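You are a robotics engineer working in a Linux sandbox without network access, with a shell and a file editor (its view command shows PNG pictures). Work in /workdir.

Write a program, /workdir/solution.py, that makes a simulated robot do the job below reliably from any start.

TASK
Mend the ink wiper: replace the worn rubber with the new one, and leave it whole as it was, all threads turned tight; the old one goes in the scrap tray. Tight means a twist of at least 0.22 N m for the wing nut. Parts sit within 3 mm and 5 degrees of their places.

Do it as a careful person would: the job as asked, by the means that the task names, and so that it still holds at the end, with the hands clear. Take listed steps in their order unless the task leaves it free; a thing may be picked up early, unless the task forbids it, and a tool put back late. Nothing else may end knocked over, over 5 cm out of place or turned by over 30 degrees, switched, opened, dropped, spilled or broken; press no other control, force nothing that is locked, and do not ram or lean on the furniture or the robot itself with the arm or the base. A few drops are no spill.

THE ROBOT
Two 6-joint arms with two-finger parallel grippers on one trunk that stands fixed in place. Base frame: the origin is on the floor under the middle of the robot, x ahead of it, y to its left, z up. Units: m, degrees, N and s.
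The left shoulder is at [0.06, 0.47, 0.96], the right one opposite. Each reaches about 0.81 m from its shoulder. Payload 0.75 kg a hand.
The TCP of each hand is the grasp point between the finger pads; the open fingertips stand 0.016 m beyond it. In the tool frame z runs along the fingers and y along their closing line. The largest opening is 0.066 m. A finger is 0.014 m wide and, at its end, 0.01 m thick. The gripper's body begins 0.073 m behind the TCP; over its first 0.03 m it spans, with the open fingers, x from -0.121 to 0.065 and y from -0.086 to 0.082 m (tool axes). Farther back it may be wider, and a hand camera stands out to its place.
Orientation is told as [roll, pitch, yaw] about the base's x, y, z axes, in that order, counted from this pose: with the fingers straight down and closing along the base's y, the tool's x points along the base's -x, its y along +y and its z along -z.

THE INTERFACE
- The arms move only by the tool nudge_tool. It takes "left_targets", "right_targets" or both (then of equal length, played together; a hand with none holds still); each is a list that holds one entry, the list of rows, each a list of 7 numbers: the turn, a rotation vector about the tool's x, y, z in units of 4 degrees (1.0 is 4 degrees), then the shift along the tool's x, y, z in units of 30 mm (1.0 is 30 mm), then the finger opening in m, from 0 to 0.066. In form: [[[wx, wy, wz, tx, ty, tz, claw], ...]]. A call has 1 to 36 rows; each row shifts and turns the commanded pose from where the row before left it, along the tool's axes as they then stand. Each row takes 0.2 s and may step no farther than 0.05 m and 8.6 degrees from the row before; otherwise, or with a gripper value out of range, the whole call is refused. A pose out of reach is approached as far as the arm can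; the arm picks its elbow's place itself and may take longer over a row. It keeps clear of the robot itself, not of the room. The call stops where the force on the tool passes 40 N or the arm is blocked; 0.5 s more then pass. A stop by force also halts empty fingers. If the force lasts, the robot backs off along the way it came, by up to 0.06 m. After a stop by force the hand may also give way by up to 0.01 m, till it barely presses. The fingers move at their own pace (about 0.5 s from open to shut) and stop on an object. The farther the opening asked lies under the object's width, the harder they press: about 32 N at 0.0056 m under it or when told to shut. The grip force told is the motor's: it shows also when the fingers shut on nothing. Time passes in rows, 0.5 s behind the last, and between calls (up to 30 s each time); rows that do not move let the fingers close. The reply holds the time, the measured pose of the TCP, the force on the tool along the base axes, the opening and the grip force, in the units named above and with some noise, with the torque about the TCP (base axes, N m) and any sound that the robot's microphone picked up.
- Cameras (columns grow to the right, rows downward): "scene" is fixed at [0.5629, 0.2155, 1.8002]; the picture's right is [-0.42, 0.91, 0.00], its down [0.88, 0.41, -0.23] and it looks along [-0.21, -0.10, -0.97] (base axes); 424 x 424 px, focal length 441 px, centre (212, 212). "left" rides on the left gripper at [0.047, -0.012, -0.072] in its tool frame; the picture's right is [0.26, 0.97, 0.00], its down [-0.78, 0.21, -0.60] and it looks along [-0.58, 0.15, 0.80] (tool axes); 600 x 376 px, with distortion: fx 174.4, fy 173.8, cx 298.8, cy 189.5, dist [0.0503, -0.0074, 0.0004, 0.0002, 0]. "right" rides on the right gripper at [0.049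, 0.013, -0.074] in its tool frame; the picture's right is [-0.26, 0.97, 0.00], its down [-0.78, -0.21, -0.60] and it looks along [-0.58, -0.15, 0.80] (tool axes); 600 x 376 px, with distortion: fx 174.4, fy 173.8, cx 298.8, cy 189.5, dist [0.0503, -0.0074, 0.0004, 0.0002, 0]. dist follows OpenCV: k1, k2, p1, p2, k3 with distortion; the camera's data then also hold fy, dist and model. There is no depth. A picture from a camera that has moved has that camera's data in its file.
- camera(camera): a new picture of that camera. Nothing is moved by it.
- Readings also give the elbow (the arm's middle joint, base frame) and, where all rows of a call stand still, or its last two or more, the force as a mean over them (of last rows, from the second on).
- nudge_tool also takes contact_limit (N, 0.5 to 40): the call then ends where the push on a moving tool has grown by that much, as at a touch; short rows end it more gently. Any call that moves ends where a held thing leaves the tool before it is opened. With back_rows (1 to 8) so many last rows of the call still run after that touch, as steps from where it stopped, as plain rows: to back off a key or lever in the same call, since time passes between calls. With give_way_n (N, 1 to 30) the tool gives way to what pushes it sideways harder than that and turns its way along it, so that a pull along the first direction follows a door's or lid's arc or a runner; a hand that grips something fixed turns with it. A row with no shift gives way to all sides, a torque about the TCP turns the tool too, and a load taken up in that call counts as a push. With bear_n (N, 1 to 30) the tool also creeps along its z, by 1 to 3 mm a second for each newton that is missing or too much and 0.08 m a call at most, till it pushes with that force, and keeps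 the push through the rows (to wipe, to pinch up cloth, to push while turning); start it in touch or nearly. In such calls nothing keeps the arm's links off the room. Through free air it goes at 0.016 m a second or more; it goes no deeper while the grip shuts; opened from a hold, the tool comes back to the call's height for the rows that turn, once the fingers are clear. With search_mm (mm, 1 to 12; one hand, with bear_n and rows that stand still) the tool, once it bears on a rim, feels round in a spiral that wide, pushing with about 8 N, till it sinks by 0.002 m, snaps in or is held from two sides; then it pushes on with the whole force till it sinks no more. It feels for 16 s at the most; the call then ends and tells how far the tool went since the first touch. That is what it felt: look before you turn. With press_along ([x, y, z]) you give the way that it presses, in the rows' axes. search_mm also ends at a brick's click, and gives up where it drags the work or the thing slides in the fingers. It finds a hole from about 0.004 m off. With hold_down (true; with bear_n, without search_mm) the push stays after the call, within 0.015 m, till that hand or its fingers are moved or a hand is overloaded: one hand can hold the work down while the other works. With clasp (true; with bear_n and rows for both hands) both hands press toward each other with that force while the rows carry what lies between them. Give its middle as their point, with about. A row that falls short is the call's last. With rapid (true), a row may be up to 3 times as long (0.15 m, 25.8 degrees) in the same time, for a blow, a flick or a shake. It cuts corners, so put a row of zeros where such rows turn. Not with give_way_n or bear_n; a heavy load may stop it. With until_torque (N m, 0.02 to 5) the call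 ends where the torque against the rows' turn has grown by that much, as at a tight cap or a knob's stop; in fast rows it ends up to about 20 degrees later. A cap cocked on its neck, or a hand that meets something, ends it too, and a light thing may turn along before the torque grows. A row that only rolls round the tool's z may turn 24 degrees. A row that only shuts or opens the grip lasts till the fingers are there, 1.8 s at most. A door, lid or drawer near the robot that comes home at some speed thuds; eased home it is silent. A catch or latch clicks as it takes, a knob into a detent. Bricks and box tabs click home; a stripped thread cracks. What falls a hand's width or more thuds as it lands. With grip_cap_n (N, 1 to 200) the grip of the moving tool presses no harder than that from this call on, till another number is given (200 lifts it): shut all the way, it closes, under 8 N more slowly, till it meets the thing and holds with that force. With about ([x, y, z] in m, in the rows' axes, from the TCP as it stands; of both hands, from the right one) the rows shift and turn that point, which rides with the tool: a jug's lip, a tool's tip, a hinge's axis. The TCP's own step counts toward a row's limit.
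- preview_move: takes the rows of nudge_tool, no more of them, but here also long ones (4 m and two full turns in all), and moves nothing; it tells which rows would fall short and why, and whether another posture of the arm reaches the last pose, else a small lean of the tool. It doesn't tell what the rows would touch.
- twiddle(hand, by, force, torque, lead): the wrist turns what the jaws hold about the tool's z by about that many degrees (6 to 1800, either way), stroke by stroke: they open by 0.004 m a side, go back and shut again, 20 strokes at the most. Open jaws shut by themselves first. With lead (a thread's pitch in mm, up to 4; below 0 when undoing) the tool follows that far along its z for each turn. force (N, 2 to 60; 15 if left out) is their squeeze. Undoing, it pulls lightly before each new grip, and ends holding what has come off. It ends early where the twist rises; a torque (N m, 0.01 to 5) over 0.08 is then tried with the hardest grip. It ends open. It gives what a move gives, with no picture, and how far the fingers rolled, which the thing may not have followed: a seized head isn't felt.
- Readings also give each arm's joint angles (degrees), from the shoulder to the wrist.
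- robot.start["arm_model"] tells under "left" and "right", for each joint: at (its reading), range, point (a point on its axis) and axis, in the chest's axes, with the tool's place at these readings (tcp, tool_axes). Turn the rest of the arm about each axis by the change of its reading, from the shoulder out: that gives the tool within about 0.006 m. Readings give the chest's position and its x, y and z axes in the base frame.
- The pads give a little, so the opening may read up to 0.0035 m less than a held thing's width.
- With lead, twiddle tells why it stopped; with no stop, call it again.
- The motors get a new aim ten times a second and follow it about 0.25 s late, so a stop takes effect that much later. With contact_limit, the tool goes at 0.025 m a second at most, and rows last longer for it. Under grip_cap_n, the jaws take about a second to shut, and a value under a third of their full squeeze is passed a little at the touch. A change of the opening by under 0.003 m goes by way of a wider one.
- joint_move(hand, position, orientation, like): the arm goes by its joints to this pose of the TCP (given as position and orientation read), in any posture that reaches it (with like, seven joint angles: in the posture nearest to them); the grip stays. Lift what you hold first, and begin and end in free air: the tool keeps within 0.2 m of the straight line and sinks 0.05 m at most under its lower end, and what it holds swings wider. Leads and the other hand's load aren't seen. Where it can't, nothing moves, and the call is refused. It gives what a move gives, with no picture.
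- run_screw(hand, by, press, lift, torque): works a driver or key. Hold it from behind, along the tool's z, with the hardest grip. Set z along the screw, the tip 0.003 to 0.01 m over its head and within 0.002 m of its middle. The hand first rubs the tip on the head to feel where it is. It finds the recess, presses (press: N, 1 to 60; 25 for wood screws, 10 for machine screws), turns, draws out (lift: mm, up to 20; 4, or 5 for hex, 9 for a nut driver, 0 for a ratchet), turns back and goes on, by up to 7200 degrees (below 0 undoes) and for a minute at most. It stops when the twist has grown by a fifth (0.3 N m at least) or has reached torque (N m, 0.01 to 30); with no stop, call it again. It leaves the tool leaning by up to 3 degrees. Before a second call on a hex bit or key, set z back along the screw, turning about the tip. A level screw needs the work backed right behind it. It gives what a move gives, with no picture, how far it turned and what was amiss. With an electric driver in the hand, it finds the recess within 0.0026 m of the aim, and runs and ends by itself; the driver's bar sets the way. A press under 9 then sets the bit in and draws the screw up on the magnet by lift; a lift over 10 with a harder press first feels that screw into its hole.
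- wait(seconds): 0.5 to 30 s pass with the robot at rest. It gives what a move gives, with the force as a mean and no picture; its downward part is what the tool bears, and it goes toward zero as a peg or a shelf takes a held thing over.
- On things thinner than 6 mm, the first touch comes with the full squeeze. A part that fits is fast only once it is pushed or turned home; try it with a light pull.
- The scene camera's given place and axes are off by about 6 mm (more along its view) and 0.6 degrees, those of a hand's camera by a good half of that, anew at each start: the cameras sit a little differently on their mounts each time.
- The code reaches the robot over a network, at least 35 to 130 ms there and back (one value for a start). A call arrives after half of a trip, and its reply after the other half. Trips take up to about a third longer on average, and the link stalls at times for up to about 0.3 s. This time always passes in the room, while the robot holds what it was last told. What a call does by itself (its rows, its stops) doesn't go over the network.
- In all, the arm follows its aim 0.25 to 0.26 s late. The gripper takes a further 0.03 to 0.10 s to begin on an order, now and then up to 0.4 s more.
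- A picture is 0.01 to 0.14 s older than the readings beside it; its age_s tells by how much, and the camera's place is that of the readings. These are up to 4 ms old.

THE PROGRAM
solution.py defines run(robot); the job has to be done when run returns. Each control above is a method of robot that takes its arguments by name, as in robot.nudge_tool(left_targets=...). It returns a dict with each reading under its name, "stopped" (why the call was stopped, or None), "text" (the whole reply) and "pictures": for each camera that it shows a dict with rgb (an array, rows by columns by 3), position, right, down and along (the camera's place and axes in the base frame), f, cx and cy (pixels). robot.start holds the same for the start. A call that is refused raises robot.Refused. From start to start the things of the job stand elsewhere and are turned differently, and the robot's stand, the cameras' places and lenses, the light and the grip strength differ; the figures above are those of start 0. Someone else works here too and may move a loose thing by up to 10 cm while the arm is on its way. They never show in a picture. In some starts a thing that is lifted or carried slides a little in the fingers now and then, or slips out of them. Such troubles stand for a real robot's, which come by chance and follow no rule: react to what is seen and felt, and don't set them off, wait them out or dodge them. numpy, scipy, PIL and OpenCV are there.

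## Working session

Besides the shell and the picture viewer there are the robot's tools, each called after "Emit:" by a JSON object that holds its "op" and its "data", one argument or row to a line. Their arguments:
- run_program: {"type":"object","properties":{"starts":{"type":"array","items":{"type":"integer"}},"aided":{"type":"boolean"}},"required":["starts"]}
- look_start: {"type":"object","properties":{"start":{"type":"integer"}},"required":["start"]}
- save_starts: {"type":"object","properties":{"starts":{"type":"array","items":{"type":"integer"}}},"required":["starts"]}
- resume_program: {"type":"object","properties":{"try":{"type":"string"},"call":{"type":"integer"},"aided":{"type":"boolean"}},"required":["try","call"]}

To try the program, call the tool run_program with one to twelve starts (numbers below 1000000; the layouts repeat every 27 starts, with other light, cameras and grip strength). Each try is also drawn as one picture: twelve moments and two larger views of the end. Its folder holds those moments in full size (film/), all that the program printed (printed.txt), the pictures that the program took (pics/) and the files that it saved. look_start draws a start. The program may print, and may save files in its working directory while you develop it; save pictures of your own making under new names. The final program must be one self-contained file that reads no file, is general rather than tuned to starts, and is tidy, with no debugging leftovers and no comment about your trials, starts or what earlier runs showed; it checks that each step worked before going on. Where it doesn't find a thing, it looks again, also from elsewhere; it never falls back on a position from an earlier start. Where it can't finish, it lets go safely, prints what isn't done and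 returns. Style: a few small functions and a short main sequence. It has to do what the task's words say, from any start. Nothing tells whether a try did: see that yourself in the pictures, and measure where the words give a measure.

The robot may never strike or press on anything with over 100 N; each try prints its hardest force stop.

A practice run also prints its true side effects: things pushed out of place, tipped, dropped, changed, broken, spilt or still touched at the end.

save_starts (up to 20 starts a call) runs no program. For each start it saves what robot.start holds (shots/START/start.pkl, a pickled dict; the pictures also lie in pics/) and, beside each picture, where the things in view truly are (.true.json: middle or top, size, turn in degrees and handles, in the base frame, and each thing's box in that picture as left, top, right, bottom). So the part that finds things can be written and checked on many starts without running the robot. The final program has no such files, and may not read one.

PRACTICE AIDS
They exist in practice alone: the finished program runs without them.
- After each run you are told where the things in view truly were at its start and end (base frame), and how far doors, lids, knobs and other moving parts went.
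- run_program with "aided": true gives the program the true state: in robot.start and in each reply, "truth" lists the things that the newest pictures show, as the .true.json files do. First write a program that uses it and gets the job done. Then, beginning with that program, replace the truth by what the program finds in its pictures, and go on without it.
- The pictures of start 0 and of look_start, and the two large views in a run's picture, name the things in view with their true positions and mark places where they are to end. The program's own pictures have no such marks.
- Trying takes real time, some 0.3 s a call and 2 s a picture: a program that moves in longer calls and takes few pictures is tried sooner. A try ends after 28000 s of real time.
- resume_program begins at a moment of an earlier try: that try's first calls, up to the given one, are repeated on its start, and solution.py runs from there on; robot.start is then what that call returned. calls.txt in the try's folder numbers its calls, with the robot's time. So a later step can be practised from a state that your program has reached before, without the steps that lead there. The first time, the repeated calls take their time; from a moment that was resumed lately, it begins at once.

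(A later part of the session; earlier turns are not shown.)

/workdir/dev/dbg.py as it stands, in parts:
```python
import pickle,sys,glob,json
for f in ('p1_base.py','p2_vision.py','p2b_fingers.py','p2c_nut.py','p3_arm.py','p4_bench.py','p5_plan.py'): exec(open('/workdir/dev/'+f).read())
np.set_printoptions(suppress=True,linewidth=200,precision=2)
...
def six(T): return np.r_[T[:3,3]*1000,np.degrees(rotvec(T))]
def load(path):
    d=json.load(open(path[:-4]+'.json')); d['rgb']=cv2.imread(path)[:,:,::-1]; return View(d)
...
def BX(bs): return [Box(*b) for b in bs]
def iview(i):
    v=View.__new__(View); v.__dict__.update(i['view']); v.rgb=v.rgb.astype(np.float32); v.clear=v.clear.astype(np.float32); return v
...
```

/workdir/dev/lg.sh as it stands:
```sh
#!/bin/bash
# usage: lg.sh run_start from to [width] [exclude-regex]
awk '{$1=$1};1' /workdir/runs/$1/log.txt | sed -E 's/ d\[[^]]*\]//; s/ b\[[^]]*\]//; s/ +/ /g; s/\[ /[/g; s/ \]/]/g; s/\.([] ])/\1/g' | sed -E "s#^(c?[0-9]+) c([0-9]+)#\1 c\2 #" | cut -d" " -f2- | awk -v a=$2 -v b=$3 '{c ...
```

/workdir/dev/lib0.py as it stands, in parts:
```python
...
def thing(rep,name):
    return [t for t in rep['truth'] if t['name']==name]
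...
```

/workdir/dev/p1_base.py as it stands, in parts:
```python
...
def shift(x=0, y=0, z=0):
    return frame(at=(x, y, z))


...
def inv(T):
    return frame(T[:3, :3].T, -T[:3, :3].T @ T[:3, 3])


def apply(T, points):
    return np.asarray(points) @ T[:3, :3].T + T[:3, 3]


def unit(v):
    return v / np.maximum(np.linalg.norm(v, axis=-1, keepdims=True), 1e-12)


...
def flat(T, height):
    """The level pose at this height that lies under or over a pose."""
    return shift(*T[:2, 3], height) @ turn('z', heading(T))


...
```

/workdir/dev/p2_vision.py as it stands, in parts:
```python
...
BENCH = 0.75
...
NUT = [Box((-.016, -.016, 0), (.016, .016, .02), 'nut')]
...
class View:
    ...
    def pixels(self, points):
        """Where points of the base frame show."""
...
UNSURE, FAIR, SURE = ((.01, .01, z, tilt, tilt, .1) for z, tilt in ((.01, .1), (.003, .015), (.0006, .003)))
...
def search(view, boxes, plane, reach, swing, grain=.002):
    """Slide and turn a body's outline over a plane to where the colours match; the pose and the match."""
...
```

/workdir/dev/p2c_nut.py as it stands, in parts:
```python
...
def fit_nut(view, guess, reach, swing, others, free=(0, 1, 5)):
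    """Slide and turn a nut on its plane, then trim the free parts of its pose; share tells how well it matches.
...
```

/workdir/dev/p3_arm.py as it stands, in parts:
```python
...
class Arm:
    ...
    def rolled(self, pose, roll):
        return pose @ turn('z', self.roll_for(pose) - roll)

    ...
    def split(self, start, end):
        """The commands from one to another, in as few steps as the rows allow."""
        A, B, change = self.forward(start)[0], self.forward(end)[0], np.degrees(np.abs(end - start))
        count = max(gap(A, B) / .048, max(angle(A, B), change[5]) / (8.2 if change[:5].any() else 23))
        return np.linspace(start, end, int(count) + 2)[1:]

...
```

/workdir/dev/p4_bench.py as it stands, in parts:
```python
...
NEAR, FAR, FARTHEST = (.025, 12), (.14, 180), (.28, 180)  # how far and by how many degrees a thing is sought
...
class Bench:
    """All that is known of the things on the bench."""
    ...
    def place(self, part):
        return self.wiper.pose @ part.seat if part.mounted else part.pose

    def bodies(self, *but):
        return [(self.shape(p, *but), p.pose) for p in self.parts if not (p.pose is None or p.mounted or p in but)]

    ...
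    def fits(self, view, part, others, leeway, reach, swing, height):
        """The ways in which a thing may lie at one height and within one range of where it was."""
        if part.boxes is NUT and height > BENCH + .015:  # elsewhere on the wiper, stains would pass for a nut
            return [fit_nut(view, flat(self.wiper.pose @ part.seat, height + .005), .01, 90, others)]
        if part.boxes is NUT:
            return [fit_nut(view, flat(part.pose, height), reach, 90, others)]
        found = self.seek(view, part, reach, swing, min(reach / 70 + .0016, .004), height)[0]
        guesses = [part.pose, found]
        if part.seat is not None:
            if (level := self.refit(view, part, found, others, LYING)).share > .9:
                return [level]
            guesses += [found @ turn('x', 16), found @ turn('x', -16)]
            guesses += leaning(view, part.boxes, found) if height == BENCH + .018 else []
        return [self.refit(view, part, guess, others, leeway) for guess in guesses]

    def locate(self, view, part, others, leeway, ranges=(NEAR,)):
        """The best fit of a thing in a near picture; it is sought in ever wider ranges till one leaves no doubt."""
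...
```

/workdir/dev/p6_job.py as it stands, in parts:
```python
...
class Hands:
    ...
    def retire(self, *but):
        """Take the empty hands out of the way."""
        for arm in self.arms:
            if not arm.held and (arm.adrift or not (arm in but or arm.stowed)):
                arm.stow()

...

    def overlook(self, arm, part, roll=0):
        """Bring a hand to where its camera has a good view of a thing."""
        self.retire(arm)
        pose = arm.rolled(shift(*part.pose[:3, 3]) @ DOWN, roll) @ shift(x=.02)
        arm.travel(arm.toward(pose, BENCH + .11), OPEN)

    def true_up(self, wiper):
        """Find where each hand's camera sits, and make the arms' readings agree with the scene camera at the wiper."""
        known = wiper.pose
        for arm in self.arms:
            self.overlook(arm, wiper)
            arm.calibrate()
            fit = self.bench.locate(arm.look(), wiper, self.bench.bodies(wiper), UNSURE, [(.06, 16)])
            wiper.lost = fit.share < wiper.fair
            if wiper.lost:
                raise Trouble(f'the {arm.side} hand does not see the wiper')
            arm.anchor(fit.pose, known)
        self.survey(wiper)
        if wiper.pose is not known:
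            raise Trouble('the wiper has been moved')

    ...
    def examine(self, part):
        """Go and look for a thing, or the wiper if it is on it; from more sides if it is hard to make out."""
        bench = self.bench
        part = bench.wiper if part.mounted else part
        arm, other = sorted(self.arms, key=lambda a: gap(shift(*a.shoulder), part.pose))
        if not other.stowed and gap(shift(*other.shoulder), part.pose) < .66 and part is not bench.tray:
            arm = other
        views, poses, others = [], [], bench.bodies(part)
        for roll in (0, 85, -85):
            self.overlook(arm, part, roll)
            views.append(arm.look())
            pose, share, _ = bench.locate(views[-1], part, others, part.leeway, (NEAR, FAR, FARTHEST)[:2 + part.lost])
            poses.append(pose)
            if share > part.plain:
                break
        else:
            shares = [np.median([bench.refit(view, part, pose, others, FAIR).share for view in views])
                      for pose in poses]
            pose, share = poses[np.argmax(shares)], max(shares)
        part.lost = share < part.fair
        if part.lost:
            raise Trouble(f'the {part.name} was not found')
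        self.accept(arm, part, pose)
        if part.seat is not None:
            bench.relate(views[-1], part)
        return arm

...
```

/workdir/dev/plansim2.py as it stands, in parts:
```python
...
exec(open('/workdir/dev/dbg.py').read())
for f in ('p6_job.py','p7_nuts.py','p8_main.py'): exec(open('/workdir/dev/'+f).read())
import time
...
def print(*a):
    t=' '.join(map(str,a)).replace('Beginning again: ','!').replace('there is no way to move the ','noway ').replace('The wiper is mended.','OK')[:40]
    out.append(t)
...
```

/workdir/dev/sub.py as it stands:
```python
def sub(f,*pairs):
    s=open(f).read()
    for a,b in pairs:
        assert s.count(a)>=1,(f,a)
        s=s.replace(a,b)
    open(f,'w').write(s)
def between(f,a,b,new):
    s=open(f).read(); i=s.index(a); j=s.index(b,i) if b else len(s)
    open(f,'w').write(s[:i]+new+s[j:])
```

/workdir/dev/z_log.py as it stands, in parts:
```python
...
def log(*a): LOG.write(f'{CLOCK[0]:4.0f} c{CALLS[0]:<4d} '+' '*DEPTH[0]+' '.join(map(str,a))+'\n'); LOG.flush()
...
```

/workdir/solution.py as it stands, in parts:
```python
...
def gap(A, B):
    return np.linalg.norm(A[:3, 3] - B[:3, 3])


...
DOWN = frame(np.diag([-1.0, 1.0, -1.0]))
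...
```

View /workdir/dev/a.png

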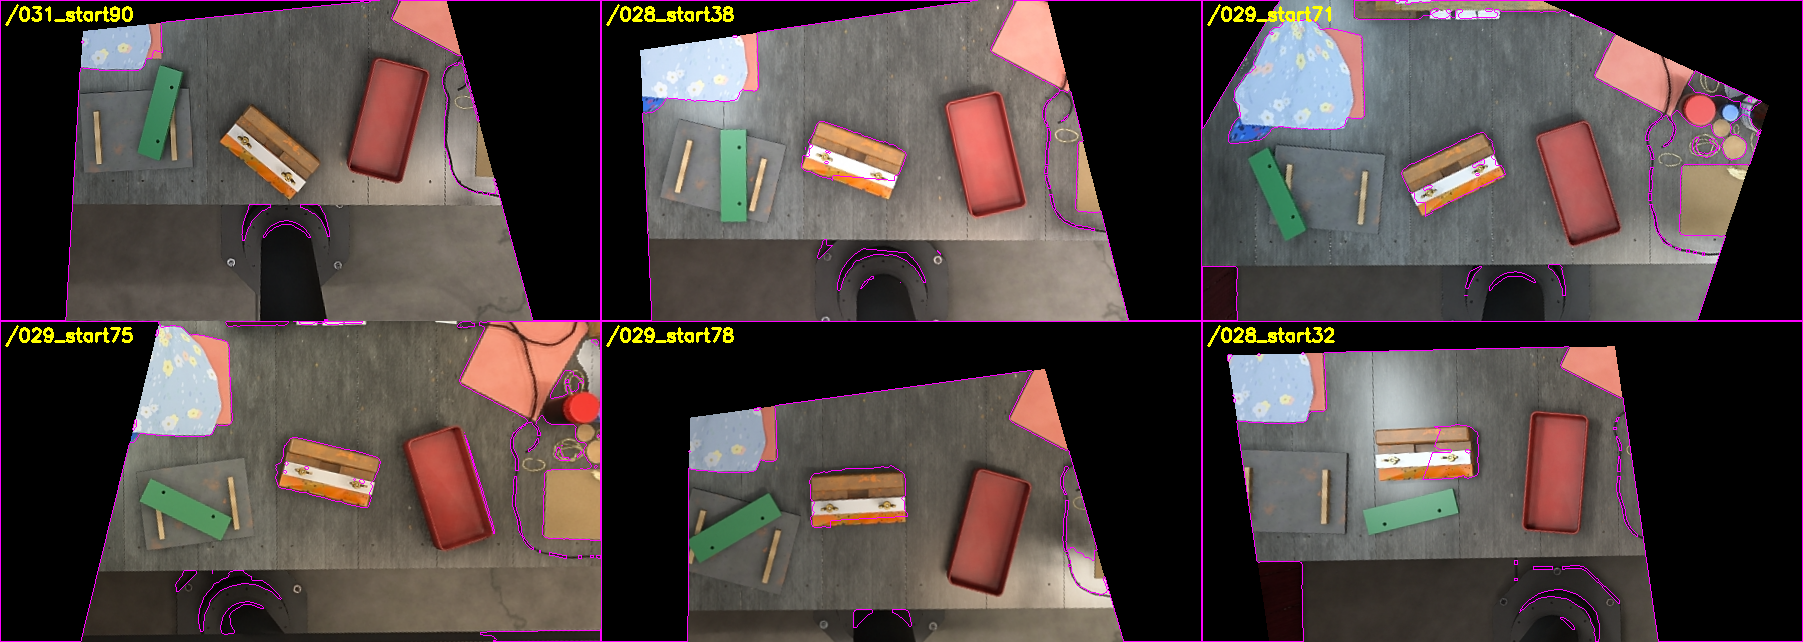

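```bash
cd /workdir/dev; grep -n "TROUBLE" /workdir/runs/036_start329/log.txt | cut -c1-110; c=$(grep -m1 "not on its stud" /workdir/runs/036_start329/log.txt | awk '{print substr($2,2)}'); ./lg.sh 036_start329 $((c-30)) $((c+45)) 190 'creep|survey' | head -50
```

```text
289: 867 c760   TROUBLE the wing nut was not found
296: 903 c773   TROUBLE the wing nut was not found
303: 944 c786   TROUBLE the wing nut was not found
310: 986 c799   TROUBLE the wing nut was not found
317:1025 c812   TROUBLE the wing nut was not found
324:1066 c825   TROUBLE the wing nut was not found
331:1108 c838   TROUBLE the wing nut was not found
338:1146 c851   TROUBLE the wing nut was not found
345:1184 c864   TROUBLE the wing nut was not found
c0  ===== true_up wiper
c5  update wiper [540 127.9 750 -88]
c5  update scrap tray [510 -124 750 -6] scrap[515 -120 765]y-95.0t0
c5  update new rubber [429.3 159.9 762 104] new[444 167 754]y103.0t0
c12  mount [-2.5 2.5 -0.2 0.1 0.1 -0] 0.91
c13  locate wiper [6.2 4.7 0 1.4 -2.8 -2] s0.96 n323 k2
c22  mount [-2 3.6 -5.8 0.1 -0 0] 0.94
c23  locate wiper [-8.7 9.8 7.1 -0.1 3.8 -2.8] s0.76 n402 k2
c27  true_up -> [-2.6 0.1 1.2 2.7 1.5 2] [-2.5 -8.4 2.4 -3.8 -0.2 2.8] board [472.1 406 -92] spares[487 402 759]y-93.0t0 edge 0.388
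c27  ===== put_by new rubber
c28  examine new rubber
c30  locate new rubber [0.2 1.8 -11 0 -0.5 -0] s0.99 n249 k1 [427.4 159.6 751 104] new[444 167 754]y103.0t0
c30  relate -> False [-35.6 -111.4 1 -0.7 -0.1 -168] true [-36.1 -110.3 4 -169]t0
c30  ===== put_by wing nut0
c33  wiper_leg left g0.4 [-108.9 33.8 0 0 0 -32]
c33  examine wiper
c35  locate wiper [-0.1 0.7 0.6 0.2 0.1 0.2] s0.96 n328 k2
c35  wiper_leg left g0.4 [-108.8 34.2 0 0 0 -32]
c35  take left wiper g0.4
c37  locate wiper [-1.9 1.9 2.8 0.2 -0 0.4] s0.97 n233 k2
c39  locate wiper [-0.4 0.5 0.1 0.2 0 0.1] s0.90 n204 k2
```

```bash
cd /workdir/dev; ./lg.sh 036_start329 700 900 175 'creep|survey|free_hands' | head -70
```

```text
c708  locate wiper [0.1 0.3 0.2 -0 -0.1 0.1] s0.78 n109 k2
c708  regard [-0 0.1 0.1 0.3 -0.1 -0] s0.76 n102 k4 rel [-0.8 -0.9 35 0.3 0.3 -0.3] true [1 -0.8 40 -1]t2
c720  locate wiper [-0.1 0.1 -0.1 -0 -0.1 0] s0.97 n89 k2
c720  regard [0.2 0 -0 -0 -0.9 -0] s0.76 n102 k4 rel [0.4 0.9 37.9 0.6 -0.4 0] true [2.3 1 43 0]t2
c737  release lead -0.34 T 0.05 F [-7.1, 3.7, 8.7] w 0.025
c745  examine clamp bar
c747  locate clamp bar [-0.6 2.3 1.5 -0.3 0.5 0.2] s0.99 n164 k1 [562.2 243.6 768.8 -118.7] clamp[565 247 772]y-119.0t0
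c747  locate wiper [-1.8 2.2 0.9 0.7 -0.1 0.1] s0.93 n262 k2
c747  relate -> True [0.1 0.9 18 0.1 0.4 0.1] true [0.1 0.9 22 0]t0
c747  ===== fasten wing nut0
c750  examine wing nut0
c752  locate wing nut0 [0.8 -1.9 0 0 0 -0] s0.79 n193 k1 [510.9 390.2 758 2.8] wing[511 391 767]y2.0t0 wing[436 405 767]y134.0t0
c752  relate -> False [-103.5 -115.1 8 0 0 121.7] true [-99.7 -116.1 17 121]t0 [-75.6 -188.5 17 -107]t0
c752  leg left g0.0 [588.2 292.1 782.5 37.6] True
c752  take left wing nut0 g0.0
c754  locate wing nut0 [69.2 -95 15 0 0 29.4] s0.67 n201 k4 [584.7 298.7 773 32.2] wing[520 454 767]y-1.0t0 wing[436 405 767]y134.0t0
c754  examine wing nut0
c756  locate wing nut0 [0 0 0 0 0 0] s0.00 n0 k10 [584.7 298.7 773 32.2] wing[520 454 767]y-1.0t0 wing[436 405 767]y134.0t0
c758  locate wing nut0 [0 0 0 0 0 0] s0.00 n0 k10 [584.7 298.7 773 32.2] wing[520 454 767]y-1.0t0 wing[436 405 767]y134.0t0
c760  locate wing nut0 [130.5 48.4 -23 0 0 27.4] s0.09 n110 k10 [669.4 409.2 750 59.6] wing[520 454 767]y-1.0t0 wing[436 405 767]y134.0t0
c760  TROUBLE the wing nut was not found
c767  examine wing nut0
c769  locate wing nut0 [24.3 165.4 -15 0 0 57.1] s0.25 n185 k15 [517.1 451.6 758 89.3] wing[520 454 767]y-1.0t0 wing[436 405 767]y134.0t0
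c771  locate wing nut0 [0 0 0 0 0 0] s0.00 n0 k15 [584.7 298.7 773 32.2] wing[520 454 767]y-1.0t0 wing[436 405 767]y134.0t0
c773  locate wing nut0 [130.4 48.5 -23 0 0 29.2] s0.10 n118 k15 [669.2 409.2 750 61.4] wing[520 454 767]y-1.0t0 wing[436 405 767]y134.0t0
c773  TROUBLE the wing nut was not found
c780  examine wing nut0
c782  locate wing nut0 [23.9 165.1 -15 0 0 58.2] s0.24 n179 k15 [516.9 451.1 758 90.4] wing[520 454 767]y-1.0t0 wing[436 405 767]y134.0t0
c784  locate wing nut0 [18.8 168 -15 0 0 -58.4] s0.25 n41 k15 [511.1 450.8 758 -26.2] wing[520 454 767]y-1.0t0 wing[436 405 767]y134.0t0
c786  locate wing nut0 [130.2 48.7 -23 0 0 30.6] s0.12 n156 k15 [669 409.3 750 62.8] wing[520 454 767]y-1.0t0 wing[436 405 767]y134.0t0
c786  TROUBLE the wing nut was not found
c793  examine wing nut0
c795  locate wing nut0 [23.8 165.4 -15 0 0 57.1] s0.25 n180 k15 [516.7 451.3 758 89.3] wing[520 454 767]y-1.0t0 wing[436 405 767]y134.0t0
c797  locate wing nut0 [0 0 0 0 0 0] s0.00 n0 k15 [584.7 298.7 773 32.2] wing[520 454 767]y-1.0t0 wing[436 405 767]y134.0t0
c799  locate wing nut0 [130.7 48.3 -23 0 0 29.2] s0.08 n104 k15 [669.5 409.2 750 61.4] wing[520 454 767]y-1.0t0 wing[436 405 767]y134.0t0
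c799  TROUBLE the wing nut was not found
c806  examine wing nut0
c808  locate wing nut0 [22.3 166.2 -15 0 0 120.1] s0.30 n335 k15 [515 451.2 758 152.3] wing[520 454 767]y-1.0t0 wing[436 405 767]y134.0t0
c810  locate wing nut0 [0 0 0 0 0 0] s0.00 n0 k15 [584.7 298.7 773 32.2] wing[520 454 767]y-1.0t0 wing[436 405 767]y134.0t0
c812  locate wing nut0 [130.7 48.3 -23 0 0 27.2] s0.11 n130 k15 [669.6 409.2 750 59.4] wing[520 454 767]y-1.0t0 wing[436 405 767]y134.0t0
c812  TROUBLE the wing nut was not found
c819  examine wing nut0
c821  locate wing nut0 [22.5 166.1 -15 0 0 120.1] s0.34 n381 k15 [515.2 451.1 758 152.3] wing[520 454 767]y-1.0t0 wing[436 405 767]y134.0t0
c823  locate wing nut0 [0 0 0 0 0 0] s0.00 n0 k15 [584.7 298.7 773 32.2] wing[520 454 767]y-1.0t0 wing[436 405 767]y134.0t0
c825  locate wing nut0 [131 47.8 -23 0 0 24.6] s0.08 n99 k15 [670.1 409 750 56.8] wing[520 454 767]y-1.0t0 wing[436 405 767]y134.0t0
c825  TROUBLE the wing nut was not found
c832  examine wing nut0
c834  locate wing nut0 [24 165.2 -15 0 0 57.1] s0.24 n173 k15 [517 451.2 758 89.3] wing[520 454 767]y-1.0t0 wing[436 405 767]y134.0t0
c836  locate wing nut0 [0 0 0 0 0 0] s0.00 n0 k15 [584.7 298.7 773 32.2] wing[520 454 767]y-1.0t0 wing[436 405 767]y134.0t0
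c838  locate wing nut0 [129.9 49.2 -23 0 0 32.9] s0.13 n169 k15 [668.4 409.5 750 65.1] wing[520 454 767]y-1.0t0 wing[436 405 767]y134.0t0
c838  TROUBLE the wing nut was not found
c845  examine wing nut0
c847  locate wing nut0 [24.2 164.8 -15 0 0 55.9] s0.26 n193 k15 [517.4 451.1 758 88.1] wing[520 454 767]y-1.0t0 wing[436 405 767]y134.0t0
c849  locate wing nut0 [13.7 -68.5 -23 0 0 28.5] s0.12 n53 k15 [632.8 248 750 60.8] wing[520 454 767]y-1.0t0 wing[436 405 767]y134.0t0
c851  locate wing nut0 [130 48.8 -23 0 0 28.3] s0.12 n141 k15 [668.7 409.2 750 60.5] wing[520 454 767]y-1.0t0 wing[436 405 767]y134.0t0
c851  TROUBLE the wing nut was not found
c858  examine wing nut0
c860  locate wing nut0 [22.7 166 -15 0 0 120.1] s0.32 n359 k15 [515.4 451.2 758 152.3] wing[520 454 767]y-1.0t0 wing[436 405 767]y134.0t0
c862  locate wing nut0 [18.7 169 -15 0 0 -62.9] s0.27 n43 k15 [510.5 451.6 758 -30.7] wing[520 454 767]y-1.0t0 wing[436 405 767]y134.0t0
c864  locate wing nut0 [130 48.8 -23 0 0 30.6] s0.12 n155 k15 [668.7 409.3 750 62.8] wing[520 454 767]y-1.0t0 wing[436 405 767]y134.0t0
c864  TROUBLE the wing nut was not found
c871  wiper_leg left g3.4 [96.9 -72.2 0 0 0 -16]
c871  examine wiper
c873  locate wiper [-0.5 -0.1 0.7 0.1 -0.2 0.2] s0.92 n357 k2
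c873  wiper_leg left g3.4 [96.7 -72.5 0 0 0 -16]
c873  take left wiper g3.4
c875  locate wiper [-0.5 -0.4 0.6 -0.8 0.6 -0.1] s0.78 n243 k2
c877  locate wiper [0 -0.6 -0.2 -0.3 0.3 -0.4] s0.57 n218 k2
c890  closed w30.4 [7.1 44.7 31.7]
c897  regard [-1.2 2.7 -4 5.7 -0.4 0.1] s0.78 n204 k4 rel [-1.3 4.2 9.8 5.4 -0.5 0.2] true
```

```bash
cd /workdir/dev; python - <<'P'
from sub import *
sub('p4_bench.py',
('''            return [fit_nut(view, flat(self.wiper.pose @ part.seat, height + .005), .01, 90, others)]
        if part.boxes is NUT:
            return [fit_nut(view, flat(part.pose, height), reach, 90, others)]
''','''            seat = flat(self.wiper.pose @ part.seat, height + .005)
            return [fit_nut(view, seat, .01, 90, others)] if gap(seat, flat(part.pose, height)) < .04 else []
        if part.boxes is NUT:
            fit = fit_nut(view, flat(part.pose, height), reach, 90, others)
            return [fit if gap(fit.pose, part.pose) < .04 else fit_nut(view, fit.pose, .012, 90, others)]
'''))
sub('p6_job.py',
('''    def overlook(self, arm, part, roll=0):
        """Bring a hand to where its camera has a good view of a thing."""
        self.retire(arm)
        pose = arm.rolled(shift(*part.pose[:3, 3]) @ DOWN, roll) @ shift(x=.02)
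''','''    def overlook(self, arm, place, roll=0):
        """Bring a hand to where its camera has a good view of a place."""
        self.retire(arm)
        pose = arm.rolled(shift(*place[:3, 3]) @ DOWN, roll) @ shift(x=.02)
'''),
("self.overlook(arm, wiper)","self.overlook(arm, known)"),
('''        views, poses, others = [], [], bench.bodies(part)
''','''        views, poses, others, share = [], [], bench.bodies(part), 0
'''),
('''            self.overlook(arm, part, roll)
''','''            self.overlook(arm, poses[-1] if share > .2 else part.pose, roll)
'''))
P
grep -n overlook p*.py; (time OMP_NUM_THREADS=1 python an73.py) 2>&1 | cut -c1-600
```

```text
p6_job.py:44:    def overlook(self, arm, place, roll=0):
p6_job.py:54:            self.overlook(arm, known)
p6_job.py:97:            self.overlook(arm, poses[-1] if share > .2 else part.pose, roll)
as run right 112 share [0.   0.76 0.82] wrong [] none 0
moved right 101 share [0.74 0.77 0.81] wrong [] none 11
hidden right 0 share  wrong [(11, np.float64(0.56), 8, ''), (13, np.float64(0.67), 8, ''), (69, np.float64(0.43), 8, ''), (71, np.float64(0.43), 8, ''), (77, np.float64(0.71), 8, ''), (78, np.float64(0.42), 8, '')] none 106

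real	4m29.352s
user	8m43.431s
sys	0m7.041s
```

```bash
cd /workdir/dev; cp a.png b.png; cat > an95.py <<'P'
exec(open('/workdir/dev/dbg.py').read())
if len(sys.argv)>1: exec(open('/workdir/dev/old/v35pre/p4_bench.py').read())
I=pickle.load(open('nuts.pkl','rb'))
for n in range(len(I)):
    i=I[n]; b=Bench(); part=b.nuts[0]; part.mounted=False; others=[(BX(x),p) for x,p in i['others']]
    T=[np.array(t['centre']) for t in i['truth']]
    if not T: continue
    t=min(T,key=lambda c:np.linalg.norm(c[:2]-i['guess'][:2,3]))
    w=[p for x,p in others if len(x)>5 and x[0].stuff=='wood'][0]; b.wiper.pose=w; d=unit((w[:3,3]-t)*(1,1,0))*.08
    v=iview(i); part.pose=i['guess']; f=b.locate(v,part,others,UNSURE,(NEAR,))
    if f.share<.6: print('asrun',n,round(f.share,2),six(inv(w)@part.pose),(apply(inv(w),t)*1000).round())
    if n in (11,13,69,71,77,78):
        part.pose=flat(shift(*(t+d)),BENCH); cv2.circle(v.clear,tuple(v.pixels(t).round().astype(int).tolist()),45,0,-1)
        f=b.locate(v,part,others,UNSURE,(NEAR,FAR)); print(n,round(f.share,2),round(f.count),six(f.pose)[:3],[c.round(3) for c in T])
P
OMP_NUM_THREADS=1 python an95.py > o1.txt & OMP_NUM_THREADS=1 python an95.py old > o2.txt; wait; cat o1.txt; echo; cat o2.txt
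```

```text
11 0.56 77 [407.22 -56.72 758.  ] [array([0.3 , 0.18, 0.76]), array([ 0.32, -0.27,  0.76])]
13 0.67 100 [398.44 -53.77 758.  ] [array([0.34, 0.06, 0.79]), array([ 0.32, -0.27,  0.76])]
69 0.43 344 [443.32 340.04 758.  ] [array([0.51, 0.4 , 0.77]), array([0.55, 0.2 , 0.79])]
71 0.43 364 [443.43 340.53 758.  ] [array([0.51, 0.4 , 0.77]), array([0.43, 0.41, 0.77])]
asrun 74 0 [ 58.47  -1.97   0.     0.     0.   -19.57] [54.  5. 41.]
77 0.71 123 [585.29 438.68 758.  ] [array([0.47, 0.24, 0.76]), array([0.51, 0.43, 0.77])]
78 0.42 171 [352.42 136.8  758.  ] [array([0.41, 0.21, 0.76]), array([ 0.38, -0.01,  0.79])]
asrun 81 0 [-157.16    2.83    0.      0.      0.     98.87] [-104.   94.    9.]

11 0.24 46 [397.29 -61.73 758.  ] [array([0.3 , 0.18, 0.76]), array([ 0.32, -0.27,  0.76])]
13 0.23 47 [389.84 -59.07 758.  ] [array([0.34, 0.06, 0.79]), array([ 0.32, -0.27,  0.76])]
69 0.33 271 [441.71 339.34 758.  ] [array([0.51, 0.4 , 0.77]), array([0.55, 0.2 , 0.79])]
71 0.27 240 [439.05 340.28 758.  ] [array([0.51, 0.4 , 0.77]), array([0.43, 0.41, 0.77])]
asrun 74 0 [ 58.47  -1.97   0.     0.     0.   -19.57] [54.  5. 41.]
77 0.59 105 [581.7  438.67 758.  ] [array([0.47, 0.24, 0.76]), array([0.51, 0.43, 0.77])]
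78 0.41 153 [352.99 131.71 750.  ] [array([0.41, 0.21, 0.76]), array([ 0.38, -0.01,  0.79])]
asrun 81 0 [-157.16    2.83    0.      0.      0.     98.87] [-104.   94.    9.]
```

View /workdir/dev/b.png

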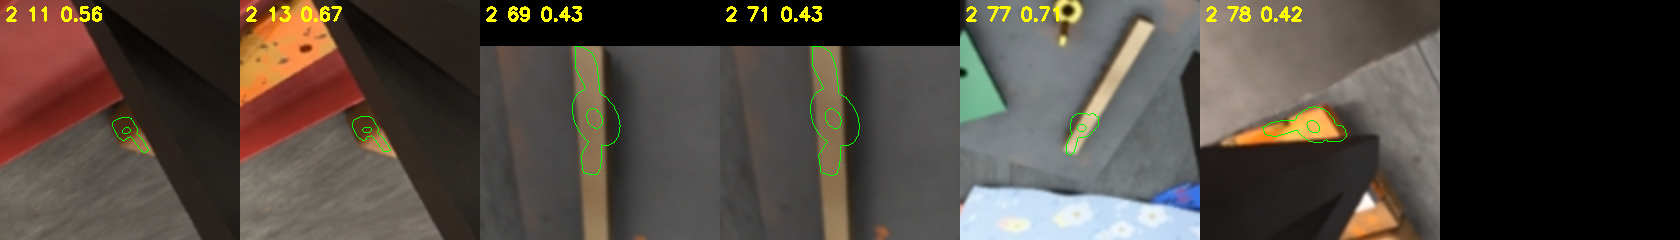

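```bash
cd /workdir/dev; python - <<'P'
from sub import *
sub('p4_bench.py',
('''            fit = fit_nut(view, flat(part.pose, height), reach, 90, others)
            return [fit if gap(fit.pose, part.pose) < .04 else fit_nut(view, fit.pose, .012, 90, others)]
''','''            return [fit_nut(view, flat(part.pose, height), reach, 90, others)]
'''))
sub('p6_job.py',
('''    def overlook(self, arm, place, roll=0):
        """Bring a hand to where its camera has a good view of a place."""
        self.retire(arm)
        pose = arm.rolled(shift(*place[:3, 3]) @ DOWN, roll) @ shift(x=.02)
''','''    def overlook(self, arm, part, roll=0):
        """Bring a hand to where its camera has a good view of a thing."""
        self.retire(arm)
        pose = arm.rolled(shift(*part.pose[:3, 3]) @ DOWN, roll) @ shift(x=.02)
'''),
("self.overlook(arm, known)","self.overlook(arm, wiper)"),
('''        views, poses, others, share = [], [], bench.bodies(part), 0
''','''        views, poses, others, last = [], [], bench.bodies(part), part.pose
'''),
('''            self.overlook(arm, poses[-1] if share > .2 else part.pose, roll)
''','''            self.overlook(arm, part, roll)
'''),
('''            poses.append(pose)
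''','''            poses.append(pose)
            part.pose = pose if share > .2 and not roll else last  # a first hint gets a closer look
'''))
P
sed -n 86,112p p6_job.py; grep -n "seat \|TROUBLE" /workdir/runs/036_start315/log.txt | cut -c1-120 | head -20
```

```text
        return view

    def examine(self, part):
        """Go and look for a thing, or the wiper if it is on it; from more sides if it is hard to make out."""
        bench = self.bench
        part = bench.wiper if part.mounted else part
        arm, other = sorted(self.arms, key=lambda a: gap(shift(*a.shoulder), part.pose))
        if not other.stowed and gap(shift(*other.shoulder), part.pose) < .66 and part is not bench.tray:
            arm = other
        views, poses, others, last = [], [], bench.bodies(part), part.pose
        for roll in (0, 85, -85):
            self.overlook(arm, part, roll)
            views.append(arm.look())
            pose, share, _ = bench.locate(views[-1], part, others, part.leeway, (NEAR, FAR, FARTHEST)[:2 + part.lost])
            poses.append(pose)
            part.pose = pose if share > .2 and not roll else last  # a first hint gets a closer look
            if share > part.plain:
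                break
        else:
            shares = [np.median([bench.refit(view, part, pose, others, FAIR).share for view in views])
                      for pose in poses]
            pose, share = poses[np.argmax(shares)], max(shares)
        part.lost = share < part.fair
        if part.lost:
            raise Trouble(f'the {part.name} was not found')
        self.accept(arm, part, pose)
        if part.seat is not None:
203: 634 c552  seat left
256: 759 c702   TROUBLE the new rubber does not go over the studs
261: 768 c714  seat left
317: 918 c899   TROUBLE the new rubber does not go over the studs
339: 996 c968  seat left
368:1042 c1015  TROUBLE the new rubber does not go over the studs
373:1052 c1028 seat left
402:1102 c1084  TROUBLE the new rubber does not go over the studs
425:1186 c1163 seat right
457:1264 c1241 seat right
459:1268 c1242  TROUBLE the right arm was stopped: stopped in row 1 (right hand): the held thing left the tool; the comm
476:1314 c1285 seat right
```

```bash
cd /workdir/dev; ./lg.sh 036_start315 545 640 150 'survey|free_hands' | head -36; echo; ./lg.sh 036_start315 1160 1200 150 'survey|free_hands' | head -20
```

```text
c545  creep 35.9>33.6 of 34.3 [0.4 0.6 -0.2] tilt4.1
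c547  closed w49.5 [-10.9 -12.2 13.9]
c551  creep 33.1>43.2 of 43.1 [0.4 -0.4 0.1] tilt0.2
c552  regard [-0.9 -1.3 0.3 -1.8 0.3 0.5] s0.99 n149 k4 rel [-226.5 28.3 31.5 2.4 -7.1 -13.6] true [-235.5 31.2 30 -16]t4
c552  leg left g0.4 [302 -80.2 760 -102.6] True
c552  seat left
c556  locate wiper [1 5.2 2.8 1 -0.4 0.9] s1.00 n148 k2
c556  regard [0.1 -0 -0.2 0.3 -0 0] s0.98 n150 k4 rel [-0.5 -48.8 53.8 -0.5 0.1 -0.8] true [-0.8 -48.5 57 -1]t0
c558  locate wiper [-0 -0.2 -0.4 0.4 -0.2 -0.3] s0.98 n142 k2
c558  regard [0 0 0 0.1 -0 0] s0.98 n150 k4 rel [2.2 -45.1 54.6 -0.5 0.1 0.3] true [1.5 -46 57 0]t1
c560  locate wiper [3 0.3 0 -0 -0 0.2] s1.00 n41 k2
c560  regard [-0.2 0.1 0.4 0.4 0 -0] s1.00 n144 k4 rel [-3.8 0 48.8 0.4 0.2 -0.3] true [-1.2 0.3 50 -1]t1
c568  creep 60.5>49.6 of 49.2 [0 0.2 -0.1] tilt0.5
c569  locate wiper [-0.1 0.6 0.3 0 0 0.2] s0.88 n81 k2
c569  regard [0.1 -0.1 -0.4 -0.5 -0 -0] s1.00 n134 k4 rel [0.4 -0.6 35.9 0.3 -1.1 -0.1] true [2.8 0.1 38 0]t2
c575  creep 49.4>49.4 of 20.4 TOUCH [0.3 0.7 -0.1] tilt0.1
c575  creep 49.4>49.4 of 49.4 [0.3 0.7 -0.1] tilt0.0
c576  locate wiper [-0.2 -0 0.1 0 0 -0] s0.86 n84 k2
c576  regard [0 0 -0 -0.1 0.2 0] s1.00 n133 k4 rel [1 -0.1 35.8 0.3 -1.2 0.1] true [2.8 0.1 38 0]t2
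c582  creep 50.3>49.1 of 20.5 TOUCH [-0.3 1.3 0.1] tilt0.5
c582  creep 49.1>49.1 of 49.4 [-0.5 0.2 0.1] tilt0.0
c583  locate wiper [-0.1 0 0.2 0 0 0] s0.86 n84 k2
c583  regard [-0 0 -0.1 -0 0.8 -0.1] s1.00 n133 k4 rel [1.3 0.5 35.4 0 -0.8 -0.2] true [3.5 1.3 38 0]t1
c588  creep 49.8>48.2 of 20.5 TOUCH [0.4 0.3 -0.4] tilt0.1
c590  creep 48.2>49.4 of 49.6 [0.2 -0.8 0.1] tilt0.8
c591  locate wiper [0.7 -0.4 0.1 0 -0 -0] s0.91 n84 k2
c591  regard [-0.1 -0 -0.2 -0.5 0.9 -0.1] s1.00 n133 k4 rel [-2.8 -0.1 35.4 -1.5 0.5 -0.2] true [-0.4 0.5 38 0]t1
c602  creep 49.6>29.8 of 20.9 TOUCH [-0.4 0.7 -0.1] tilt0.4
c607  creep 29.8>34.2 of 32.8 [-0.2 0.8 0] tilt0.5
c613  creep 34.2>30.0 of 20.9 TOUCH [-0.3 0.9 -0.3] tilt0.4
c617  creep 30.0>33.2 of 33.0 [-0.4 0.2 0] tilt0.7
c622  creep 33.2>30.3 of 21.0 TOUCH [-0.3 1.5 -0.2] tilt0.8
c624  locate wiper [1.6 -1.8 -0.3 -0 -0 0.1] s0.93 n81 k2
c624  regard [-0.1 0.1 0.3 0.5 0 0] s1.00 n139 k4 rel [-1.5 2.4 39.5 0.3 0.1 0] true [0.4 1.7 42 0]t1
c631  creep 54.4>48.3 of 20.3 TOUCH [0.2 0.3 0] tilt0.1
c633  creep 48.3>49.1 of 49.4 [0.3 -1.5 0] tilt1.0

c1162  creep 14.9>25.1 of 24.9 [-0.1 -0.3 -0.1] tilt0.1
c1163  regard [-0.9 0.6 0 -0 0.2 0.1] s1.00 n158 k4 rel [-47.2 169.3 9.8 0 -0.3 68.1] true [-25.8 185 15 70]t0
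c1163  leg right g0.0 [296.5 -89 760 -101.1] True
c1163  seat right
c1167  locate wiper [-22.4 -15 0.3 0.4 -0.1 -2] s0.93 n131 k2
c1167  regard [0.4 0 -2.9 0.5 -1.8 -0.1] s0.96 n153 k4 rel [19.8 -18.4 51.9 0.4 -1 1.8] true [20 -17.7 55 2]t1
c1171  locate wiper [0 0.1 -0.5 0.6 0.3 0.2] s0.96 n186 k2
c1171  regard [0 -0 -0.1 0 0.1 -0] s0.95 n153 k4 rel [-7.2 -22 54.5 -0.2 0.4 -0.4] true [-6.4 -21.3 57 0]t0
c1173  locate wiper [-0.2 -0.2 0.1 0 -0 0.1] s0.89 n83 k2
c1173  regard [-0.2 0.1 0 0.1 -0.1 -0] s0.99 n157 k4 rel [-2.2 1.4 47.6 0.3 0.4 -0.4] true [-1.2 2.3 51 0]t1
c1180  creep 65.6>53.4 of 54.3 [-0.5 -0.5 0.1] tilt0.8
c1181  locate wiper [-0.3 -0.2 -0 0 -0.1 -0.1] s0.97 n114 k2
c1181  regard [-0.4 -0 -0.2 -0.4 -0.1 0] s0.94 n151 k4 rel [-0.8 0.6 35.1 -0.2 -0 0] true [0 1.5 38 0]t0
c1198  creep 53.2>28.8 of 25.3 TOUCH [-0.8 -1 0.1] tilt0.4
c1198  release lead -0.05 T 0.02 F [-2.4, -5.5, 9.4] w 0.0492
```

```bash
cd /workdir/dev; cat > an96.py <<'P'
import glob,re,collections
rows=[]
for f in sorted(glob.glob('/workdir/runs/03*/log.txt')+glob.glob('/workdir/runs/029*/log.txt')):
    L=open(f).read().split('\n'); 
    for k,l in enumerate(L):
        m=re.match(r'\s*\d+ c(\d+)\s+seat (\w+)',l)
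        if not m: continue
        leg=next(x for x in L[k::-1] if ' leg ' in x); tk=next(x for x in L[k::-1] if ' take ' in x); cl=next(x for x in L[k::-1] if ' closed ' in x)
        j=k+1; t=0; res='?'; errs=[]
        while j<len(L):
            if 'TOUCH' in L[j]: t+=1
            if 'regard' in L[j] and 'true [' in L[j]:
                a=re.search(r'rel \[([^\]]*)\] true \[([^\]]*)\]',L[j]); 
                if a: e=[float(x) for x in a.group(1).split()]; tr=[float(x) for x in a.group(2).split()]; errs.append(round(e[0]-tr[0],1))
            if 'release' in L[j]: res='ok'; break
            if 'TROUBLE' in L[j]: res='drop' if 'left the tool' in L[j] else 'FAIL'; break
            j+=1
        rows.append(('bar' if 'bar' in tk else 'rub',tk.split()[-1],res,t,f.split('/')[3],m.group(1),m.group(2)[0],errs[:5]))
c=collections.defaultdict(list)
for r in rows:
    if r[2]!='drop': c[r[:2]].append(r[3] if r[2]=='ok' else 'F')
for k in sorted(c): print(k,c[k])
for r in rows:
    if r[2]=='FAIL' or r[3]>3: print(r)
import numpy as np
for kind in ('rub','bar'):
  for up in (1,0):
    E=np.array([r[7][:4] for r in rows if r[0]==kind and len(r[7])>=4 and (r[1] in('g0.0','g0.3','g0.6'))==up]); print(kind,up,len(E),np.sqrt((E**2).mean(0)).round(2),np.abs(E).max(0))
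P
python an96.py
```

```text
('bar', 'g0.0') [1, 1, 1, 1, 1, 1, 2, 6, 6, 1, 3, 2, 1, 1, 1, 1, 1, 1, 1, 1, 1, 1, 1, 1, 1, 1, 1, 1, 1, 1, 4, 2, 1, 1, 1, 1, 1, 1]
('bar', 'g0.3') [1]
('bar', 'g0.4') [1, 1, 1, 1, 1, 2, 1]
('bar', 'g0.6') [1, 2]
('bar', 'g0.8') [1, 8, 1, 1, 8, 1, 1]
('bar', 'g1.1') [1, 2, 1, 1]
('rub', 'g0.0') [1, 1, 1, 1, 1, 1, 'F', 'F', 1, 1, 1, 1, 1, 1, 1, 1, 4, 1, 1, 2, 1, 3, 'F', 4, 1, 'F', 'F', 1, 'F', 'F', 'F', 'F', 1, 1, 1, 'F', 'F', 1, 'F', 1, 1, 1, 1, 1, 2, 1, 2, 1, 2, 1, 1, 2, 1, 1, 3, 1, 1, 1]
('rub', 'g0.3') [1, 2, 1]
('rub', 'g0.4') [1, 3, 1, 'F', 'F', 1, 'F', 'F', 1]
('rub', 'g0.5') [1, 1]
('rub', 'g0.6') [1]
('rub', 'g0.8') ['F', 'F', 1, 2, 1, 1, 1]
('rub', 'g1.1') [1, 'F', 'F', 'F']
('rub', 'g0.0', 'FAIL', 0, '029_start75', '673', 'l', [])
('rub', 'g0.0', 'FAIL', 0, '029_start75', '688', 'l', [36.2, 89.5])
('rub', 'g0.8', 'FAIL', 0, '029_start77', '551', 'l', [1.7])
('rub', 'g0.8', 'FAIL', 0, '029_start77', '566', 'l', [1.8])
('bar', 'g0.0', 'ok', 6, '029_start77', '715', 'r', [-2.1, -2.8, -2.9, -2.5, -3.5])
('bar', 'g0.0', 'ok', 6, '029_start78', '620', 'l', [-0.9, -2.0, -1.0, -3.2, -4.4])
('rub', 'g0.0', 'ok', 4, '031_start87', '579', 'l', [-0.8, -1.3, -3.4, -2.9, -3.5])
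('bar', 'g0.8', 'ok', 8, '031_start90', '694', 'l', [-0.1, 0.3, -3.3, -2.8, -2.2])
('rub', 'g1.1', 'FAIL', 0, '032_start107', '658', 'r', [-0.5, -0.8])
('rub', 'g0.0', 'FAIL', 0, '032_start32', '801', 'l', [])
('rub', 'g0.0', 'ok', 4, '032_start32', '845', 'l', [1.1, 1.3, 0.6, 0.4, -0.3])
('rub', 'g0.0', 'FAIL', 0, '032_start40', '767', 'l', [])
('rub', 'g0.0', 'FAIL', 0, '032_start40', '803', 'l', [-0.6, -0.9, 0.7])
('rub', 'g0.0', 'FAIL', 0, '032_start46', '705', 'l', [])
('rub', 'g0.0', 'FAIL', 0, '032_start46', '720', 'l', [])
('rub', 'g0.0', 'FAIL', 0, '032_start46', '783', 'l', [-0.3, -0.1])
('rub', 'g0.0', 'FAIL', 0, '032_start46', '836', 'l', [-0.6, -0.2])
('rub', 'g0.0', 'FAIL', 0, '032_start96', '704', 'l', [-1.1, -1.1])
('rub', 'g0.0', 'FAIL', 0, '032_start96', '771', 'r', [])
('rub', 'g0.0', 'FAIL', 0, '032_start99', '757', 'r', [])
('bar', 'g0.0', 'ok', 4, '033_start128', '625', 'l', [0.4, -2.6, -2.6, -1.9, -2.4])
('rub', 'g0.4', 'FAIL', 8, '035_start288', '567', 'l', [0.7, 0.7, -2.4, -1.7, -4.5])
('rub', 'g0.4', 'FAIL', 8, '035_start288', '674', 'l', [1.2, 0.3, -3.1, -2.6, -2.6])
('bar', 'g0.8', 'ok', 8, '036_start279', '725', 'l', [1.2, 0.5, -2.4, -3.2, -4.0])
('rub', 'g0.4', 'FAIL', 14, '036_start315', '552', 'l', [0.3, 0.7, -2.6, -2.4, -1.8])
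('rub', 'g0.4', 'FAIL', 16, '036_start315', '714', 'l', [1.1, 0.7, -3.8, -2.6, -3.8])
('rub', 'g1.1', 'FAIL', 18, '036_start315', '968', 'l', [0.5, 0.4, -6.3, -7.1, -9.6])
('rub', 'g1.1', 'FAIL', 18, '036_start315', '1028', 'l', [0.6, 0.1, -5.4, -7.3, -12.7])
rub 1 50 [1.1  1.11 0.9  0.96] [3.3 3.6 3.4 2.9]
rub 0 19 [1.39 0.94 2.7  2.79] [4.2 2.  6.3 7.3]
bar 1 41 [1.49 1.81 1.21 1.22] [5.  5.3 2.9 3.2]
bar 0 18 [1.24 1.45 1.47 1.61] [2.5 2.4 3.3 3.2]
```

```bash
cd /workdir/dev; cat > an97.py <<'P'
import glob,re,numpy as np
rows=[]
for f in sorted(glob.glob('/workdir/runs/03*/log.txt')+glob.glob('/workdir/runs/029*/log.txt')):
    L=open(f).read().split('\n'); 
    for k,l in enumerate(L):
        m=re.match(r'\s*\d+ c(\d+)\s+seat (\w+)',l)
        if not m: continue
        tk=next(x for x in L[k::-1] if ' take ' in x); j=k+1; errs=[]; jumps=[]
        while j<len(L):
            if 'locate wiper' in L[j]: jump=float(re.search(r'\[([^\]]*)\]',L[j]).group(1).split()[0])
            a=re.search(r'regard.*rel \[([^\]]*)\] true \[([^\]]*)\]',L[j])
            if a: errs.append(float(a.group(1).split()[0])-float(a.group(2).split()[0])); jumps.append(jump)
            if 'release' in L[j] or 'TROUBLE' in L[j]: break
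            j+=1
        if len(errs)>=4: rows.append(('bar' in tk,tk.split()[-1] in('g0.0','g0.3','g0.6'),errs[3],jumps[2],jumps[3]))
R=np.array(rows)
for bar in (0,1):
  for up in (1,0):
    r=R[(R[:,0]==bar)&(R[:,1]==up)]
    print('bar' if bar else 'rub','up' if up else 'lean',len(r),[(w,np.sqrt(np.mean((r[:,2]+w*r[:,3])**2)).round(2),int((abs(r[:,2]+w*r[:,3])>1.8).sum())) for w in (0,.25,.5,.75,1)])
P
python an97.py | sed 's/np.float64//g'
```

```text
rub up 50 [(0, (0.96), 3), (0.25, (0.93), 4), (0.5, (0.98), 4), (0.75, (1.12), 7), (1, (1.31), 10)]
rub lean 19 [(0, (2.79), 7), (0.25, (2.14), 4), (0.5, (1.67), 3), (0.75, (1.53), 5), (1, (1.81), 8)]
bar up 41 [(0, (1.22), 8), (0.25, (1.24), 7), (0.5, (1.32), 5), (0.75, (1.45), 9), (1, (1.61), 11)]
bar lean 18 [(0, (1.61), 4), (0.25, (1.44), 3), (0.5, (1.48), 4), (0.75, (1.71), 7), (1, (2.07), 8)]
```

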